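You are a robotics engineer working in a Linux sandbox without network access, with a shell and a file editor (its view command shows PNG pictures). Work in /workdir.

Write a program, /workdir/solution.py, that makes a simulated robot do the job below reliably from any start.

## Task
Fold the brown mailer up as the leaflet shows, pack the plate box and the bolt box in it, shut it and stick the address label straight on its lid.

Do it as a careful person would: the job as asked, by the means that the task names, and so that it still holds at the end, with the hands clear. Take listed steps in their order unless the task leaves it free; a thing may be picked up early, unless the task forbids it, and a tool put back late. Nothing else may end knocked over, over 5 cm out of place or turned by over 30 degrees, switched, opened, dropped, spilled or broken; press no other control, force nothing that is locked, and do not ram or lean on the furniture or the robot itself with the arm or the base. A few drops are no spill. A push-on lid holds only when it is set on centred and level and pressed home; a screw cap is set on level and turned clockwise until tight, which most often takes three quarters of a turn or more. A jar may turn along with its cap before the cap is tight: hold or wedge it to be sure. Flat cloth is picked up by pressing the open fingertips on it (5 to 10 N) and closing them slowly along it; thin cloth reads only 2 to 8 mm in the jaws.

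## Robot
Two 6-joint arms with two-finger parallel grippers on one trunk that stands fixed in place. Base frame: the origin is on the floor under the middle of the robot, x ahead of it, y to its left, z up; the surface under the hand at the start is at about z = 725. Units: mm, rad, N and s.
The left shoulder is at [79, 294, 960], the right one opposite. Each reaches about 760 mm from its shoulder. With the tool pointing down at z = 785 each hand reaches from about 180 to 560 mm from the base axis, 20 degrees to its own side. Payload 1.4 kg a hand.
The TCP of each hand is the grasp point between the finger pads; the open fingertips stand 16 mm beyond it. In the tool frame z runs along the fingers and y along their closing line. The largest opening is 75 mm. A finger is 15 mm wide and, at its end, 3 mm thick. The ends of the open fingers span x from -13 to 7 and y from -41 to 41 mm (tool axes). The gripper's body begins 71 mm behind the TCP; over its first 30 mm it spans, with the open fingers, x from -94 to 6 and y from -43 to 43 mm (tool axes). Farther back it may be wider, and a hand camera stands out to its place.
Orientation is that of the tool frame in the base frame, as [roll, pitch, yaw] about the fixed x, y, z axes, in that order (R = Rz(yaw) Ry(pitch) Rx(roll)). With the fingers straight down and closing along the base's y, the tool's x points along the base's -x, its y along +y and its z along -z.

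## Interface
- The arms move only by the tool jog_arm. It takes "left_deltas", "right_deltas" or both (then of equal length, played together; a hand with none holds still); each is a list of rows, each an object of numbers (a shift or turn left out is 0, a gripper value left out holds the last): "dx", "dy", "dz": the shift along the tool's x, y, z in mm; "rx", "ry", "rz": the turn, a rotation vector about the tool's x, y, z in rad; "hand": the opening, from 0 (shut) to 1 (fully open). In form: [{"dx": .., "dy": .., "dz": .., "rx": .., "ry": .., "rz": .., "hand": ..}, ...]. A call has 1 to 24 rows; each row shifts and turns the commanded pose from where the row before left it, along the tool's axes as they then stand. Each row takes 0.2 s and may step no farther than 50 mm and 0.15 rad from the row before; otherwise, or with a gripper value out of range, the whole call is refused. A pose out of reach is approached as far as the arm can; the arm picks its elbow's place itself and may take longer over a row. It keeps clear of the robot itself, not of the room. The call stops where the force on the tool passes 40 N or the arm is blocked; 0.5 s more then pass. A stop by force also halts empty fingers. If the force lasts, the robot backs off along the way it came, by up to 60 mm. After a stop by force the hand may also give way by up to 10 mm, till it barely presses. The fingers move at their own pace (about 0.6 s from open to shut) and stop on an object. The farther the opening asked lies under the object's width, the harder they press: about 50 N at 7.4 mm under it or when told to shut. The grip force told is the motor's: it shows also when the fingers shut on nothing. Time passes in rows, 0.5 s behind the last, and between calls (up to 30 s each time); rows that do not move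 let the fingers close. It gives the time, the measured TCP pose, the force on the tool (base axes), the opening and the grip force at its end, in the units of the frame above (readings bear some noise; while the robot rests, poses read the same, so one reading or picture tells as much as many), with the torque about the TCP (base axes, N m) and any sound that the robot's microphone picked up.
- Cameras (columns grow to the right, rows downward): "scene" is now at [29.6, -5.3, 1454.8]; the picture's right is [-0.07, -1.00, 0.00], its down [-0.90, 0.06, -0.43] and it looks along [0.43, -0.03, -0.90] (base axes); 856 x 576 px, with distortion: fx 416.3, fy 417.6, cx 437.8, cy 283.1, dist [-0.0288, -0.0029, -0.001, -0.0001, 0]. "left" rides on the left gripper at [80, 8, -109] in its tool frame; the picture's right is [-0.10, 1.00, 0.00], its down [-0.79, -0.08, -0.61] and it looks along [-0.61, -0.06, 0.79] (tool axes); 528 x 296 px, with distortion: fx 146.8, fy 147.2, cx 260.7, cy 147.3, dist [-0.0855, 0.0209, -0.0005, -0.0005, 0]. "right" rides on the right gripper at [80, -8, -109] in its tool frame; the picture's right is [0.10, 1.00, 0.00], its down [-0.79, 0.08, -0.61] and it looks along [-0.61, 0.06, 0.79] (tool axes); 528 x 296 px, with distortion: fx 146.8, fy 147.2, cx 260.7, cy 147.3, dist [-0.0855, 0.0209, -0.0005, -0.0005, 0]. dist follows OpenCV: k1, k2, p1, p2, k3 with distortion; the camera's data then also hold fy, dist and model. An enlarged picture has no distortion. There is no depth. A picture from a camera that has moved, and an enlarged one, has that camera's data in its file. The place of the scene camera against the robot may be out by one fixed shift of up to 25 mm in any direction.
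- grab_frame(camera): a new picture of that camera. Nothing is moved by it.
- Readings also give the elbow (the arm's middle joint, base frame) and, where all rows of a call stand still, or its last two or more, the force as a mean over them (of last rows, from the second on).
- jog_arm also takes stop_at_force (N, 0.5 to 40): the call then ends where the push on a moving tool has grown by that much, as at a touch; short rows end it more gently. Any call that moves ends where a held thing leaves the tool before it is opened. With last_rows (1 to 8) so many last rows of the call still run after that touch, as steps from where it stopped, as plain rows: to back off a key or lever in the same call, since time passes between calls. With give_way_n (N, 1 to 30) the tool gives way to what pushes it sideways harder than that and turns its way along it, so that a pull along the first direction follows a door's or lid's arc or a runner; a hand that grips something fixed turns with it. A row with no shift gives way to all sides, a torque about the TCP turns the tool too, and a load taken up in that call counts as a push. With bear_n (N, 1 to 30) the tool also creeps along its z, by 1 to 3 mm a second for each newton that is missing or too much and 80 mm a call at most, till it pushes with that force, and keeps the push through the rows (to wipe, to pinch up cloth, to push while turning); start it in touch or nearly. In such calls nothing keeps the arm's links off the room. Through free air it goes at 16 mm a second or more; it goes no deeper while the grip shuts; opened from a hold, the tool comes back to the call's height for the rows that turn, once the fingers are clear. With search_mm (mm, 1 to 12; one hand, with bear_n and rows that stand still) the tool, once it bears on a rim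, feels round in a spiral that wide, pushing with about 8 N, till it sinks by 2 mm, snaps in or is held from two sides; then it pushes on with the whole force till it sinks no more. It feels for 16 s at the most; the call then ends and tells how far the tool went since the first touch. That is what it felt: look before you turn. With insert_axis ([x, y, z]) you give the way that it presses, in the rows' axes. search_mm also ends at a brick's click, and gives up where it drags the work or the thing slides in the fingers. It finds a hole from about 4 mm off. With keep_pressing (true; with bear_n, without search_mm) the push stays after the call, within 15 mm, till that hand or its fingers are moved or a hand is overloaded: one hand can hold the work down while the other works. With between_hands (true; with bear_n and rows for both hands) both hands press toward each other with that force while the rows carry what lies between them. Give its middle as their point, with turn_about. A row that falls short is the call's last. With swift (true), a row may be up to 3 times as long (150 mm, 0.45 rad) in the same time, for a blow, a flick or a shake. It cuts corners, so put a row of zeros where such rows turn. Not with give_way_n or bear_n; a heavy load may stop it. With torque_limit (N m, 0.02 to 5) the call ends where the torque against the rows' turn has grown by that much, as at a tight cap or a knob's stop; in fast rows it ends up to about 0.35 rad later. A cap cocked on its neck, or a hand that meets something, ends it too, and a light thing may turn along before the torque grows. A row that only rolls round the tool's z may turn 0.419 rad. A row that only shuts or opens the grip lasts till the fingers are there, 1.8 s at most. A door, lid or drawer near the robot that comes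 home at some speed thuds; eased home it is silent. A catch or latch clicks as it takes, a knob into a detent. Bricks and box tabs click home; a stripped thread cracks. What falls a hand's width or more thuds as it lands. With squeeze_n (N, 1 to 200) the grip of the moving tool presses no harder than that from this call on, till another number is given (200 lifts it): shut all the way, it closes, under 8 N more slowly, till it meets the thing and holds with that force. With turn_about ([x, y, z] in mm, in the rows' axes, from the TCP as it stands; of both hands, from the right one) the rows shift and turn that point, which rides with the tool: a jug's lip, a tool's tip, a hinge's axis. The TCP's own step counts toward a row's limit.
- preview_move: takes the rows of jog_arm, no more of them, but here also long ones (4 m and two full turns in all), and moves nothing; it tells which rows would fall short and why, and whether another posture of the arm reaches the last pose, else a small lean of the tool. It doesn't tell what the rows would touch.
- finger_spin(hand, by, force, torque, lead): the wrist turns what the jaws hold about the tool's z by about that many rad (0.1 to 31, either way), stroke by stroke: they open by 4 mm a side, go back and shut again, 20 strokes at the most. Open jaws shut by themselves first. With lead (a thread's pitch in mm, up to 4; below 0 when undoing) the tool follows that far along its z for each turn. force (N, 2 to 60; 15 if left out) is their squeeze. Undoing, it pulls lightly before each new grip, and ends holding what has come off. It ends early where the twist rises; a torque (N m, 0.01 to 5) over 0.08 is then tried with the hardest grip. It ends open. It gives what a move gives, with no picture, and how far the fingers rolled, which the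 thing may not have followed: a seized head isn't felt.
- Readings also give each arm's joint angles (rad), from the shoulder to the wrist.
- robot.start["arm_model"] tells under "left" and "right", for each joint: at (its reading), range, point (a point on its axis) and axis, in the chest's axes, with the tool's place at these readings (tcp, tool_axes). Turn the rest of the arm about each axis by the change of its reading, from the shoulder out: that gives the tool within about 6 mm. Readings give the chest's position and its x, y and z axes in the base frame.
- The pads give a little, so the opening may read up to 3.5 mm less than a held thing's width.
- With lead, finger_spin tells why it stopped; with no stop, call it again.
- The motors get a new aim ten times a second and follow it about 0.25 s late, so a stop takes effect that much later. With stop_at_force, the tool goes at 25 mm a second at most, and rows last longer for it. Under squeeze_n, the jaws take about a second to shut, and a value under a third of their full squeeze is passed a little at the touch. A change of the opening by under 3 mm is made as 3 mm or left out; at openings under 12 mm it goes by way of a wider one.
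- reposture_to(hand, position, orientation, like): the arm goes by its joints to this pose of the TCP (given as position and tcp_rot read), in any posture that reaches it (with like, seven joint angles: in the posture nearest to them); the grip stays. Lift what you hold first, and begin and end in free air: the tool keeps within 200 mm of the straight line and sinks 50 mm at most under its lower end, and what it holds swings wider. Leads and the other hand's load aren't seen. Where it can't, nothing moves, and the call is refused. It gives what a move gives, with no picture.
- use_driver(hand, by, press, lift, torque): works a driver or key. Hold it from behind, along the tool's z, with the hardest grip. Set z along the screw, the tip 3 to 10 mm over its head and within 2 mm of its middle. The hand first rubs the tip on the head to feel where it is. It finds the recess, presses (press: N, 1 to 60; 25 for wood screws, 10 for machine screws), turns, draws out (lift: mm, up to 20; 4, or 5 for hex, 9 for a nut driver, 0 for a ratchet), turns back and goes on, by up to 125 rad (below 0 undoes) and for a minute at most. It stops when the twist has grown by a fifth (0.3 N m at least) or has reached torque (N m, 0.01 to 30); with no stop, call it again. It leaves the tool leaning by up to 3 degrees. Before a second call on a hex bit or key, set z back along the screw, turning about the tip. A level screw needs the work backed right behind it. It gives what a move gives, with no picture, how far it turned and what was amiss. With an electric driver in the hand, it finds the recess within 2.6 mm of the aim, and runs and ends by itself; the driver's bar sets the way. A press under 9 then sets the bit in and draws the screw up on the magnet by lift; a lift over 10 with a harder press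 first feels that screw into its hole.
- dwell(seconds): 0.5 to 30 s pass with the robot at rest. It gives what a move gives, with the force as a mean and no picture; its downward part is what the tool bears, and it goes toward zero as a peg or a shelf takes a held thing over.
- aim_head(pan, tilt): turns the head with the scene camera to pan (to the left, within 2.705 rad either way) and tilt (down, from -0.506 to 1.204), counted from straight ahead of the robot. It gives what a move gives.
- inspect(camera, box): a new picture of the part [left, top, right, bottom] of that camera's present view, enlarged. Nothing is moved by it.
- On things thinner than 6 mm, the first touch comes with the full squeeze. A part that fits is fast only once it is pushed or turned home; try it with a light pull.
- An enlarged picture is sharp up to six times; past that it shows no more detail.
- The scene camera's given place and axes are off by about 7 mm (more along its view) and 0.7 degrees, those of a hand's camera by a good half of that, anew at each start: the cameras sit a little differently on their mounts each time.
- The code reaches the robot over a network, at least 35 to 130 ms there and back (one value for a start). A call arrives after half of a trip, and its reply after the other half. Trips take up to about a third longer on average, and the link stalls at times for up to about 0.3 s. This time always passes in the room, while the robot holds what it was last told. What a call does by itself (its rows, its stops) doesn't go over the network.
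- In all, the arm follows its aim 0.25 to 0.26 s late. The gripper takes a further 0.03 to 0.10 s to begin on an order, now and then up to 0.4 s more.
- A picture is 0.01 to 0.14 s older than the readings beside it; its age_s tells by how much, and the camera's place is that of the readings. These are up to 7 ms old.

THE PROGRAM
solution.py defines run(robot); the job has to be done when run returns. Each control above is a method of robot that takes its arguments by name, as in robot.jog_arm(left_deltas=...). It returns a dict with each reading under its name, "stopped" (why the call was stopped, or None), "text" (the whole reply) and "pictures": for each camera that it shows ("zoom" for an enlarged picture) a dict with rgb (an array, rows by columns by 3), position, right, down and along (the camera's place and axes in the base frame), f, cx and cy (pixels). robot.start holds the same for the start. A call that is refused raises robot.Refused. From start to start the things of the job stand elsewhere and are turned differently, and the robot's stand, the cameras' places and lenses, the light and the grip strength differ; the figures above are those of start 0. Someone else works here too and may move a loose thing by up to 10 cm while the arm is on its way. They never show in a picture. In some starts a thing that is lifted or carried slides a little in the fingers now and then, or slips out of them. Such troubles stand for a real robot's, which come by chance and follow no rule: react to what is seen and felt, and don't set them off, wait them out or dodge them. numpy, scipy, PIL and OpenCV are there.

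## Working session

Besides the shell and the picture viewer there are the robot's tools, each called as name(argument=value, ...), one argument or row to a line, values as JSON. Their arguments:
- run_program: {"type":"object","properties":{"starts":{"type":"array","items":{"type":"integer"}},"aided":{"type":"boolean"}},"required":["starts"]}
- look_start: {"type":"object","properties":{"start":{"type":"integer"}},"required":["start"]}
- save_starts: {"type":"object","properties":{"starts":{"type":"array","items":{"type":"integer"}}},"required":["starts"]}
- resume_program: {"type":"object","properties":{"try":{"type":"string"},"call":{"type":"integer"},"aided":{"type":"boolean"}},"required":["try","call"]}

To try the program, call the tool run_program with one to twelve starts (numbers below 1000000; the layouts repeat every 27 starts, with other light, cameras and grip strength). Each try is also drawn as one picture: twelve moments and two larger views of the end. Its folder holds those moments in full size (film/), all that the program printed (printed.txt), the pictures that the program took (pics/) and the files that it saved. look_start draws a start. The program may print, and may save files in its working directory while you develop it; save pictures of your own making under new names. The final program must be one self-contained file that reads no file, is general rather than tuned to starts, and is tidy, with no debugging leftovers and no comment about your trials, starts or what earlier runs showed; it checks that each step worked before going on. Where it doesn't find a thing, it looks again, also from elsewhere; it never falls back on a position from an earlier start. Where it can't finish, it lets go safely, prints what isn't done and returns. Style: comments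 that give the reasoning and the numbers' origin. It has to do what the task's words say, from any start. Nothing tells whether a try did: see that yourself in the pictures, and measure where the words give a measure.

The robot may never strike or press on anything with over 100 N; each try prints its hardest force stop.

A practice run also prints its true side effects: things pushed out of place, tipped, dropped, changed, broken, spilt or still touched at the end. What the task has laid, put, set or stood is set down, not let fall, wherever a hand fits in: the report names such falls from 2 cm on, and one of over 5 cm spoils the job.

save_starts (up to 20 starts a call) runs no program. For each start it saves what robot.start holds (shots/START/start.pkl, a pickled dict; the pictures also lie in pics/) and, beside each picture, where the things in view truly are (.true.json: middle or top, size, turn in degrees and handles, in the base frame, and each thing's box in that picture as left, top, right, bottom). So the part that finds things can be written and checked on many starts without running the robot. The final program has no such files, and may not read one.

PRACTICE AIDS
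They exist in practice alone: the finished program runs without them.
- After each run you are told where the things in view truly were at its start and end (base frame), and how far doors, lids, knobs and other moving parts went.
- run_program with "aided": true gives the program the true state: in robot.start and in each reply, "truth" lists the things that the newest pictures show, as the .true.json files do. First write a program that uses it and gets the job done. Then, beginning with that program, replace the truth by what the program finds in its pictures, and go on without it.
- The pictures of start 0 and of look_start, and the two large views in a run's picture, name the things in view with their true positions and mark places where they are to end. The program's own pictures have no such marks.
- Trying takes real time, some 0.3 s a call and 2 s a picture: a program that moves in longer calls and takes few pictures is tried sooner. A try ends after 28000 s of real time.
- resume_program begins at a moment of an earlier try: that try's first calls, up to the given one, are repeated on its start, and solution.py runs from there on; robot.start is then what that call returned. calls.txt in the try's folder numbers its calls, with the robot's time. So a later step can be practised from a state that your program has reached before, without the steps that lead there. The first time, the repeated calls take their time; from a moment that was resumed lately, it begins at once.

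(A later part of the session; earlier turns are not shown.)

```bash
cd /workdir; ls; wc -l src/*.py devlayer.py dry.py exp.py; cat build.sh; cat exp.py
```

```text
L
__pycache__
build.sh
core.py
dev.py
devlayer.py
dry.py
exp.py
last.sh
maps.py
old
pics
runs
shots
solution.py
src
start0
t1.py
t10.py
t11.py
t12.py
t13.py
t14.py
t15.py
t16.py
t17.py
t2.py
t3.py
t4.py
t5.py
t6.py
t7.py
t8.py
t9.py
tmp
vis.py
   278 src/a_base.py
   102 src/b_mailer.py
   137 src/c_rig.py
   317 src/d_see.py
   133 src/e_things.py
    52 src/f_label.py
   199 src/g_moves.py
   185 src/m_job.py
   183 src/n_place.py
   225 src/o_fold.py
   105 src/p_pack.py
    66 src/q_shut.py
    71 src/r_label.py
   113 src/s_steps.py
   192 devlayer.py
    40 dry.py
     8 exp.py
  2406 total
#!/bin/bash
# ./build.sh exp.py : core + dev layer + experiment -> solution.py
cd /workdir; cat src/[a-y]_*.py > core.py
if [ -n "$1" ]; then cat core.py devlayer.py $1 > solution.py; else cat core.py src/z_*.py > solution.py; fi
@guarded
def run(robot):
    job = begin(robot); TRACE[0] = 0
    job.get_ready()
    job.fold_walls()
    for hand in HANDS: job.fold_side(hand)
    job.pack_boxes()
    job.label(job.shut())
```

```bash
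cd /workdir; cat src/a_base.py src/b_mailer.py src/c_rig.py
```

```text
import itertools
import re

import cv2
import numpy as np
from scipy.spatial import cKDTree
from scipy.spatial.transform import Rotation

UP = np.array([0.0, 0.0, 1.0])
HANDS = ("left", "right")
OTHER = {"left": "right", "right": "left"}
# The sign of the mailer's x on each hand's side (x runs to the robot's right, y to the lid).
SIDE = {"left": -1, "right": 1}


class GiveUp(Exception):
    """The job cannot go on; the text says what is not done."""


class Blocked(Exception):
    """A move ended before its last row."""


# ---------------------------------------------------------------- geometry

def vec(*v):
    return np.array(v, float)


def unit(v):
    return v / np.maximum(np.linalg.norm(v, axis=-1, keepdims=True), 1e-12)


def turn(rotvec):
    return cv2.Rodrigues(np.asarray(rotvec, float))[0]


def rotvec(R):
    return Rotation.from_matrix(R).as_rotvec()


def sin(deg):
    return np.sin(np.radians(deg))


def cos(deg):
    return np.cos(np.radians(deg))


def wrap(deg):
    return (deg + 180) % 360 - 180


def yawed(deg):
    return Rotation.from_rotvec(np.radians(deg)[..., None] * UP).as_matrix()


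def axes(z, x):
    """The tool attitude with its fingers along z and its camera side as near to x as can be."""
    z = unit(np.asarray(z, float))
    x = unit(x - z * (x @ z))
    return np.column_stack([x, np.cross(z, x), z])


def pointing(azimuth, tilt, camera):
    """Fingers `tilt` degrees off straight down towards `azimuth`, the camera on the side `camera`."""
    return axes(vec(cos(azimuth) * sin(tilt), sin(azimuth) * sin(tilt), -cos(tilt)),
                vec(cos(camera), sin(camera), 0))


class Frame:
    """A place on the table, or an array of them: an origin and a turn about the vertical."""

    def __init__(self, origin, yaw):
        self.origin, self.yaw = np.asarray(origin, float), np.asarray(yaw, float)
        self.R = yawed(self.yaw)

    def __call__(self, *p):
        return self.origin + (self.R @ np.asarray(p[0] if len(p) == 1 else p, float)[..., None])[..., 0]

    def __getitem__(self, index):
        return Frame(self.origin[index], self.yaw[index])

    def local(self, p):
        return ((np.asarray(p, float) - self.origin)[..., None, :] @ self.R)[..., 0, :]

    def inverse(self):
        return Frame(self.local(np.zeros(3)), -self.yaw)


def cheapest_chain(costs, links):
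    """One option for each station, such that their costs and those of the links between them sum to least."""
    total, choices = costs[0], []
    for cost in costs[1:]:
        ways = total + links
        choices.append(ways.argmin(1))
        total = cost + ways.min(1)
    chain = [total.argmin()]
    for choice in choices[::-1]:
        chain.insert(0, choice[chain[0]])
    return chain, total.min()


# ---------------------------------------------------------------- the arms

# The middle of the shut fingertips in the tool frame (task sheet: 16 mm beyond the TCP).
TIP = vec(1, 0, 16)
OPEN = 75.0
# The edge of the gripper's body behind the fingers' straight side (task sheet).
PALM = vec(6, 0, -71)


def fingertip(R, towards, opening=OPEN):
    """The tool point at the tip of that finger which lies towards the given direction. The tip is
    12 mm wide, so a leaning finger stands on its lower corner."""
    return TIP + vec(-6 * np.clip(R[2, 0] / 0.15, -1, 1), np.sign(R[:, 1] @ towards) * (opening / 2 + 1), 0)


def leading(R, push):
    """The point of the shut fingertips (12 by 5 mm) that comes first in the direction `push`."""
    return TIP + np.clip(unit(push) @ R / 0.3, -1, 1) * (6, 2.5, 0)


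def _attitudes(step=13):
    tilts = np.arange(0, 80, step)
    ways = [(a, t) for t in tilts for a in np.linspace(0, 360, int(360 * sin(t) / step) + 1, endpoint=False)]
    return np.array([pointing(a, t, a) @ yawed(roll) for a, t in ways for roll in range(0, 360, 20)])


# All attitudes with the fingers pointing below the level, and what it costs to swing from one to another.
ATTITUDES = _attitudes()
SWING = np.degrees(np.arccos(np.clip((np.inner(*[ATTITUDES.reshape(-1, 9).astype(np.float32)] * 2) - 1) / 2, -1, 1)))
SWING_COST = np.where(SWING < 25, 0.02 * SWING ** 2, np.inf)


class Aim:
    """A waypoint, or an array of them: tool point `at` on `point` with attitude R, exerting `force` there."""

    def __init__(self, point, R, opening=None, force=None, at=TIP):
        self.point, self.R, self.opening, self.at = np.asarray(point, float), R, opening, at
        self.force = np.zeros(3) if force is None else np.asarray(force, float)

    @property
    def tcp(self):
        return self.point - self.R @ self.at

    def moved(self, shift, opening=None, force=None):
        return Aim(self.point + shift, self.R, self.opening if opening is None else opening, force, self.at)

    def placed(self, frame):
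        """The same waypoint, given in `frame` (or in each of many), in base coordinates."""
        return Aim(frame(self.point), frame.R @ self.R, self.opening, frame.R @ self.force, self.at)


class Arm:
    """Kinematics of one arm, with its link lengths taken from robot.start["arm_model"]."""

    JOINTS = [0, 1, 3, 4, 5, 6]       # the third of the seven readings is no joint and stays 0
    # N m per rad: the torque read over how far each joint stays behind its command.
    # The links bend by another 6 % of that, which only the hand's camera shows.
    STIFFNESS = vec(80, 80, 80, 10, 10, 10) / 1.06

    # What the calibration may find, as standard deviations: offsets of the six joints (degrees), a shift
    # of the whole arm (mm), and the hand camera's shift (mm) and turn (degrees) on its mount.
    SLACK = vec(1, 1, 1, 4, 4, 4, 10, 10, 10, 3, 3, 3, 0.4, 0.4, 0.4)

    def __init__(self, model, chest):
        self.errors = np.zeros(len(self.SLACK))
        self.load = np.zeros((0, 4))       # balls that fill what the hand carries
        pick = lambda key: np.array(model[key], float)[self.JOINTS]
        self.rest, self.range = pick("at"), pick("range")
        self.points, self.axes = pick("point") + chest, unit(pick("axis"))
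        self.crosses = np.cross(np.eye(3), self.axes[:, None])
        self.tcp = np.array(model["tcp"]) + chest
        u, _, v = np.linalg.svd(np.array(model["tool_axes"]).T)
        self.R = u @ v
        # With all joints at zero the arm stands upright, which lays its lengths bare.
        p, R, pts, axs = self.chain(np.zeros(6))
        self.sign = -np.sign(axs[0, 2])
        self.foot, self.shoulder = pts[0], pts[1]
        self.upper = np.linalg.norm(pts[2] - pts[1])
        fore = pts[3] - pts[2]
        self.fore, self.crank = np.linalg.norm(fore), np.arctan2(fore[0], fore[2])
        wrist = vec(pts[5, 0], pts[4, 1], pts[4, 2])
        self.neck, self.wrist = np.linalg.norm(wrist - pts[3]), R.T @ (wrist - p)

    def chain(self, q):
        """TCP poses and the joints' points and axes, for joint angles of any leading shape."""
        R, t, pts, axs = np.eye(3) + 0 * q[..., :1, None], 0 * q[..., :3], [], []
        for i, (point, axis, cross) in enumerate(zip(self.points, self.axes, self.crosses)):
            pts.append(R @ point + t)
            axs.append(R @ axis)
            angle = q[..., i, None, None] - self.rest[i]
            R = R + R @ (np.sin(angle) * cross + (1 - np.cos(angle)) * (cross @ cross))
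            t = pts[-1] - R @ point
        return R @ self.tcp + t, R @ self.R, np.stack(pts, -2), np.stack(axs, -2)

    def solve(self, p, R, true=True):
        """Joint readings for true (or read) TCP poses of any leading shape, their least distance from a
        limit (negative if out of reach), and the places of shoulder, elbow, wrist pitch joint and wrist."""
        dot = lambda a, b: (a * b).sum(-1)
        offsets, shift = np.radians(self.errors[:6]) * true, self.errors[6:9] * true
        wrist = p - shift + R @ self.wrist
        azimuth = np.arctan2(wrist[..., 1] - self.foot[1], wrist[..., 0] - self.foot[0])
        out = np.stack([np.cos(azimuth), np.sin(azimuth), 0 * azimuth], -1)
        across = np.cross(UP, out)
        z, x = R[..., 2], R[..., 0]
        pitch = np.arctan2(dot(z, out), z[..., 2]) % (2 * np.pi)
        neck = np.sin(pitch)[..., None] * out + np.cos(pitch)[..., None] * UP
        joint = wrist - self.neck * neck
        shoulder = vec(*self.foot[:2], self.shoulder[2]) + (self.shoulder[0] - self.foot[0]) * out
        r, h = dot(joint - shoulder, out), (joint - shoulder)[..., 2]
        bend = (r * r + h * h - self.upper ** 2 - self.fore ** 2) / (2 * self.upper * self.fore)
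        gamma = np.arccos(np.clip(bend, -1, 1))
        q2 = np.arctan2(r, h) - np.arctan2(self.fore * np.sin(gamma), self.upper + self.fore * np.cos(gamma))
        q3 = gamma - self.crank
        x0 = np.cos(pitch)[..., None] * out - np.sin(pitch)[..., None] * UP
        q = np.stack([-self.sign * azimuth, q2, q3, pitch - q2 - q3,
                      np.arccos(np.clip(-self.sign * dot(z, across), -1, 1)),
                      -self.sign * np.arctan2(dot(np.cross(x0, x), z), dot(x0, x))], -1) - offsets
        margin = np.minimum(q - self.range[:, 0], self.range[:, 1] - q).min(-1)
        # A nearly stretched elbow counts as a limit too: there the arm cannot push along itself.
        margin = np.minimum(margin, 3 * (0.94 - bend))
        elbow = shoulder + self.upper * (np.sin(q2)[..., None] * out + np.cos(q2)[..., None] * UP)
        return q, margin, np.stack([shoulder, elbow, joint, wrist], -2) + shift

    def place(self, q, errors=None):
        """The true pose at these joint readings."""
        errors = self.errors if errors is None else errors
        p, R = self.chain(q + np.radians(errors[:6]))[:2]
        return p + errors[6:9], R

    def true(self, p, R, errors=None):
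        """The true pose for a pose as it is read."""
        q = self.solve(p, R, False)[0]
        (p0, R0), (p1, R1) = self.chain(q)[:2], self.place(q, errors)
        return p + p1 - p0, R1 @ R0.T @ R

    def command(self, aim):
        """The pose to command so that the soft joints, once bent, give the aim's pose and force."""
        q = self.solve(aim.tcp, aim.R)[0]
        p0, R0, pts, axs = self.chain(q + np.radians(self.errors[:6]))
        levers = np.cross(axs, (aim.point - self.errors[6:9])[..., None, :] - pts)
        p1, R1 = self.chain(q + (levers * aim.force[..., None, :]).sum(-1) / 1000 / self.STIFFNESS)[:2]
        return aim.tcp + p1 - p0 - self.errors[6:9], R1 @ np.swapaxes(R0, -1, -2) @ aim.R


def hand_balls(opening):
    """Balls (x, y, z, radius; tool frame) that fill fingers, slide, motor and camera."""
    finger = [(1, 1, 13, 3), (-4, 3, 0, 6), (-2, 4, -15, 7), (-20, 4, -12, 6), (-2, 7, -32, 9),
              (-22, 7, -32, 9), (-42, 6, -32, 8)]
    balls = [(x, s * (opening / 2 + y), z, r) for x, y, z, r in finger for s in (-1, 1)]
    balls += [(x, s * (opening / 2 + 10), -58, 13) for x in (-6, -32, -58, -85) for s in (-1, 1)]
    balls += [(x, y, -86, 20) for x in (-12, -44, -76) for y in (-26, 0, 26)]
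    balls += [(-44, 0, -120, 34), (-44, 0, -166, 40), (10, 0, -127, 9), (35, 0, -127, 9),
              (60, 0, -127, 9), (86, 0, -126, 22)]
    return np.array(balls, float)


LINKS = 11       # so many of an arm's balls, the last, fill the wrist's motor and the links


def arm_balls(arm, p, R, opening):
    """Centres (leading shape of p, ball, 3) and radii of the balls that fill a whole arm."""
    hand = np.vstack([hand_balls(opening), arm.load])
    joints = arm.solve(p, R)[2]
    t = np.linspace(0.2, 1, 5)[:, None]
    links = [joints[..., i, None, :] * (1 - t) + joints[..., i + 1, None, :] * t for i in (0, 1)]
    shoulder, elbow, joint, wrist = np.moveaxis(joints, -2, 0)
    motor = wrist + 65 * unit(np.cross(wrist - joint, np.cross(elbow - shoulder, joint - elbow)))
    centres = p[..., None, :] + hand[:, :3] @ np.swapaxes(R, -1, -2)
    return np.concatenate([centres, motor[..., None, :]] + links, -2), np.r_[hand[:, 3], 35, np.full(10, 42.0)]


def gap(a, b):
    """The least distance between two sets of balls."""
    distance = np.linalg.norm(a[0][..., :, None, :] - b[0][..., None, :, :], axis=-1)
    return (distance - a[1][:, None] - b[1]).min((-1, -2))


# ---------------------------------------------------------------- the mailer

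CARD = 3.0


def _blank():
    """The die-cut blank, measured off a rectified picture (mm; x along the box, y to the lid).
    name: (parent, a point of its crease, the way it lies from there, outline)."""
    both = lambda half: half + [(-x, y) for x, y in half[::-1]]
    notch = [(11, -124), (8, -117), (3, -113.5)]
    panels = {
        "base": (None, None, None, both([(108, -62), (108, 62)])),
        "front": ("base", (0, -62), (0, -1), both([(105.5, -62), (105.5, -124)] + notch)),
        "back": ("base", (0, 62), (0, 1), both([(105, 62), (105, 124.6)])),
        "lid": ("back", (0, 124.6), (0, 1), both([(97, 124.6), (97, 243)])),
        "tuck": ("lid", (0, 243), (0, 1), both([(92.5, 243), (92.5, 282), (90, 291), (83, 298), (73, 301)])),
    }
    ear = [(105, 64), (159, 64), (163, 68), (163, 106), (138, 120), (105, 121.5)]
    wing = [(97, 128), (108, 130), (120, 138), (134, 153), (151, 177), (151, 220), (97, 238)]
    for hand, s in SIDE.items():
        flap = lambda parent, x, outline: (parent, (s * x, 0), (s, 0), [(s * a, b) for a, b in outline])
        panels.update({
            f"{hand} front ear": flap("front", 105, [(x, -y) for x, y in ear]),
            f"{hand} back ear": flap("back", 105, ear),
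            f"{hand} wing": flap("lid", 96.5, wing),
            f"{hand} outer": flap("base", 108, [(108, -63), (171, -63), (171, 63), (108, 63)]),
            f"{hand} top": flap(f"{hand} outer", 171, [(171, -59), (177.4, -59), (177.4, 59), (171, 59)]),
            f"{hand} inner": flap(f"{hand} top", 177.4, [(177.4, -59), (240, -56), (240, 56), (177.4, 59)]),
        })
    return panels


PANELS = _blank()


class Hinge:
    """A crease through `point`; its flap lies along `flat` at 0 degrees and along `raised` at 90."""

    def __init__(self, point, flat, raised=UP):
        self.point, self.flat, self.raised = np.asarray(point, float), np.asarray(flat, float), raised

    def along(self, angle):
        return self.flat * cos(angle) + self.raised * sin(angle)

    def normal(self, angle):
        return self.along(angle + 90)

    def at(self, angle, radius, behind=0.0):
        """A point `radius` out on the flap and `behind` it on the side that pushes it on."""
        return self.point + radius * self.along(angle) - behind * self.normal(angle)

    def astride(self, angle, side, lean):
        """The attitude of fingers that point down both faces of the flap at `angle`. They lean by `lean`
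        towards `side`, a way along the crease; the camera is on the other side."""
        return axes(side * sin(lean) - self.along(angle) * cos(lean), -side)


def panel_poses(angles):
    """For each panel the (R, t) that takes points of the flat blank to their folded places."""
    poses = {}
    for name, (parent, point, way, _) in PANELS.items():
        if parent is None:
            poses[name] = np.eye(3), vec(0, 0, CARD / 2)
            continue
        R, t = poses[parent]
        Q, pivot = turn(vec(way[1], -way[0], 0) * np.radians(angles.get(name, 0.0))), vec(*point, 0)
        poses[name] = R @ Q, t + R @ (pivot - Q @ pivot)
    return poses


def crease(name, angles, x=0.0, y=0.0):
    """The named panel's crease as it now stands (mailer frame), taken at blank position x or y."""
    parent, point, way, _ = PANELS[name]
    R, t = panel_poses(angles)[parent]
    return Hinge(R @ vec(point[0] or x, point[1] or y, 0) + t, R @ vec(*way, 0), R @ UP)


def outside(angles, panel, x, y, behind=0.0):
    """Where the blank's point x, y lies on the panel's outer face (or `behind` it), and the inward normal."""
    R, t = panel_poses(angles)[panel]
    return R @ vec(x, y, -CARD / 2 - behind) + t, R @ UP


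def _samples(outline, pitch=8):
    outline = np.array(outline, np.float32)
    low, high = outline.min(0), outline.max(0)
    grid = [(x, y) for x in np.arange(low[0], high[0], pitch) for y in np.arange(low[1], high[1], pitch)]
    points = [p for p in grid if cv2.pointPolygonTest(outline, (float(p[0]), float(p[1])), True) > 3]
    for a, b in zip(outline, np.roll(outline, -1, 0)):
        points += list(np.linspace(a, b, int(np.linalg.norm(b - a) / pitch) + 1, endpoint=False))
    return np.c_[np.array(points), np.zeros(len(points))]


SAMPLES = {name: _samples(panel[3]) for name, panel in PANELS.items()}


def card_points(angles, names=PANELS):
    """Points all over the folded card (mailer frame)."""
    poses = panel_poses(angles)
    return np.vstack([SAMPLES[name] @ poses[name][0].T + poses[name][1] for name in names])


# ---------------------------------------------------------------- moving the hands

class Rig:
    """Both arms. The robot takes relative rows only, so the commanded poses are kept here."""

    def __init__(self, robot):
        self.robot, self.reading = robot, robot.start
        chest = np.array(robot.start["chest position"], float)
        self.arms = {h: Arm(robot.start["arm_model"][h], chest) for h in HANDS}
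        self.commanded = {h: self.read(h) for h in HANDS}
        self.mounts = {h: (robot.start["pictures"][h]["position"] - self.read(h)[0]) @ self.read(h)[1] for h in HANDS}
        self.aims = {h: self.here(h) for h in HANDS}
        self.clicks = 0

    def read(self, hand):
        return (np.array(self.reading[hand + "_position"], float),
                Rotation.from_euler("xyz", self.reading[hand + "_tcp_rot"]).as_matrix())

    def pose(self, hand):
        return self.arms[hand].true(*self.read(hand))

    def camera_error(self, hand, read, errors=None):
        """The rigid motion (R, t) from where the hand's camera is said to be to where it is."""
        arm = self.arms[hand]
        errors = arm.errors if errors is None else errors
        p, R = arm.true(*read, errors)
        Q = R @ turn(np.radians(errors[12:])) @ read[1].T
        return Q, p + R @ (self.mounts[hand] + errors[9:12]) - Q @ (read[0] + read[1] @ self.mounts[hand])

    def tip(self, hand, at=TIP):
        p, R = self.pose(hand)
        return p + R @ at

    def here(self, hand, at=TIP):
        return Aim(self.tip(hand, at), self.pose(hand)[1], at=at)

    def force(self, hand):
        """The force on the tool."""
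        return np.array(self.reading[hand + "_ft_force"], float)

    def opening(self, hand):
        return self.reading[hand + "_gripper_width"]

    def jog(self, **arguments):
        self.reading = self.robot.jog_arm(**arguments)
        self.clicks += self.reading["text"].count("click")

    def rows(self, goals, step, swing):
        """Cuts the way through `goals` ({hand: (position, attitude, opening)}) into rows.
        Each comes with the commanded poses that it leads to."""
        now, rows = dict(self.commanded), []
        for goal in goals:
            start = dict(now)
            turns = {h: rotvec(start[h][1].T @ goal[h][1]) for h in goal}
            count = int(np.ceil(max(1, *(max(np.linalg.norm(goal[h][0] - start[h][0]) / step,
                                             np.linalg.norm(turns[h]) / swing) - 1e-6 for h in goal))))
            for share in np.arange(1, count + 1) / count:
                row = {}
                for h, (end, _, opening) in goal.items():
                    p, R = start[h][0] + (end - start[h][0]) * share, start[h][1] @ turn(turns[h] * share)
                    delta = np.r_[now[h][1].T @ (p - now[h][0]), rotvec(now[h][1].T @ R)]
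                    row[h] = dict(zip(("dx", "dy", "dz", "rx", "ry", "rz"), map(float, delta)))
                    if opening is not None:
                        row[h]["hand"] = float(np.clip(opening / OPEN, 0, 1))
                    now[h] = p, R
                rows.append((row, dict(now)))
        return rows

    def go(self, paths, step=30.0, swing=0.13, **options):
        """Plays {hand: aim or list of aims} together, `step` mm and `swing` rad a row at the most."""
        paths = {h: path if isinstance(path, list) else [path] for h, path in paths.items()}
        aims = [{h: path[min(i, len(path) - 1)] for h, path in paths.items()} for i in range(max(map(len, paths.values())))]
        rows = self.rows([{h: (*self.arms[h].command(a), a.opening) for h, a in both.items()} for both in aims], step, swing)
        while rows:
            self.jog(**{h + "_deltas": [row[h] for row, _ in rows[:24]] for h in rows[0][0]}, **options)
            stopped = self.reading["stopped"]
            if not stopped and "out of reach" not in self.reading["text"]:
                self.commanded, rows = rows[:24][-1][1], rows[24:]
                continue
            # A stop puts the commands of both hands where the hands are.
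            for h in HANDS if stopped else paths:
                self.commanded[h] = self.read(h)
            if not stopped or "held thing left" not in stopped:
                self.aims.update({h: self.here(h) for h in (HANDS if stopped else paths)})
                raise Blocked(stopped or "a pose is out of reach")
            # Card that springs out from between the fingers is no reason to stop.
            rest = rows[int(re.search(r"row (\d+)", stopped)[1]) - 1:]
            rows = self.rows([{h: (*poses[h], OPEN * row[h]["hand"] if "hand" in row.get(h, ()) else None) for h in HANDS}
                              for row, poses in rest], step, swing)
        self.aims.update(aims[-1])

    def settle(self, hand, aim):
        """Goes to an aim in free air and makes up for sag and friction. Gives a function that does so for
        other aims nearby."""
        shift, spin = np.zeros(3), np.zeros(3)
        mend = lambda a: Aim(a.point + shift, turn(spin) @ a.R, a.opening, a.force, a.at)
        for _ in range(4):
            self.go({hand: mend(aim)}, step=15)
            miss, twist = aim.point - self.tip(hand, aim.at), rotvec(aim.R @ self.pose(hand)[1].T)
            if np.linalg.norm(miss) < 1.2 and np.linalg.norm(twist) < 0.012:
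                break
            shift, spin = np.clip(shift + 0.8 * miss, -15, 15), np.clip(spin + 0.8 * twist, -0.08, 0.08)
        return mend

    def wait(self, seconds):
        self.reading = self.robot.dwell(seconds=seconds)

    def touch(self, hand, aim):
        """Lowers the tool point from where it is onto the surface at `aim`; gives the height read there."""
        self.go({hand: [aim.moved(12 * UP), aim.moved(-2 * UP), aim.moved(-4 * UP, force=-3 * UP)]}, step=7)
        return self.tip(hand, aim.at)[2]

    def press(self, hand, aim, force):
        """Stands the hand on `aim` with a downward force. The arm is stiff that way, so the full force is
        fed forward from the pose read in a light touch, not from the pose aimed at."""
        self.go({hand: [aim.moved(6 * UP), aim, aim.moved(0, force=-9 * UP)]}, step=8)
        self.go({hand: self.here(hand, aim.at).moved(0, aim.opening, -force * UP)}, step=6)

    def balls(self, hand, aim=None, opening=None):
        aim = aim or self.aims[hand]
        return arm_balls(self.arms[hand], aim.tcp, aim.R, self.opening(hand) if opening is None else opening)

    def margin(self, hand, p, R):
        """How far poses are from the arm's limits (rad). The robot refuses poses with any part of the
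        hand within 170 mm of the trunk's middle plane; 100 mm from there count as one radian."""
        balls = hand_balls(OPEN)
        ahead = (p[..., None, 0] + R[..., 0, :] @ balls[:, :3].T - balls[:, 3]).min(-1)
        return np.minimum(self.arms[hand].solve(p, R)[1], (ahead - 160) / 100)

    def glide(self, hand, start, end):
        """Waypoints from one aim to another with all joints turning evenly, which keeps off their limits."""
        arm = self.arms[hand]
        a, b = arm.solve(start.tcp, start.R)[0], arm.solve(end.tcp, end.R)[0]
        poses = [arm.place(q) for q in np.linspace(a, b, int(max(np.abs(b - a).max() / 0.1, np.linalg.norm(end.tcp - start.tcp) / 25)) + 2)[1:-1]]
        return [Aim(p + R @ TIP, R, end.opening) for p, R in poses] + [end]
```

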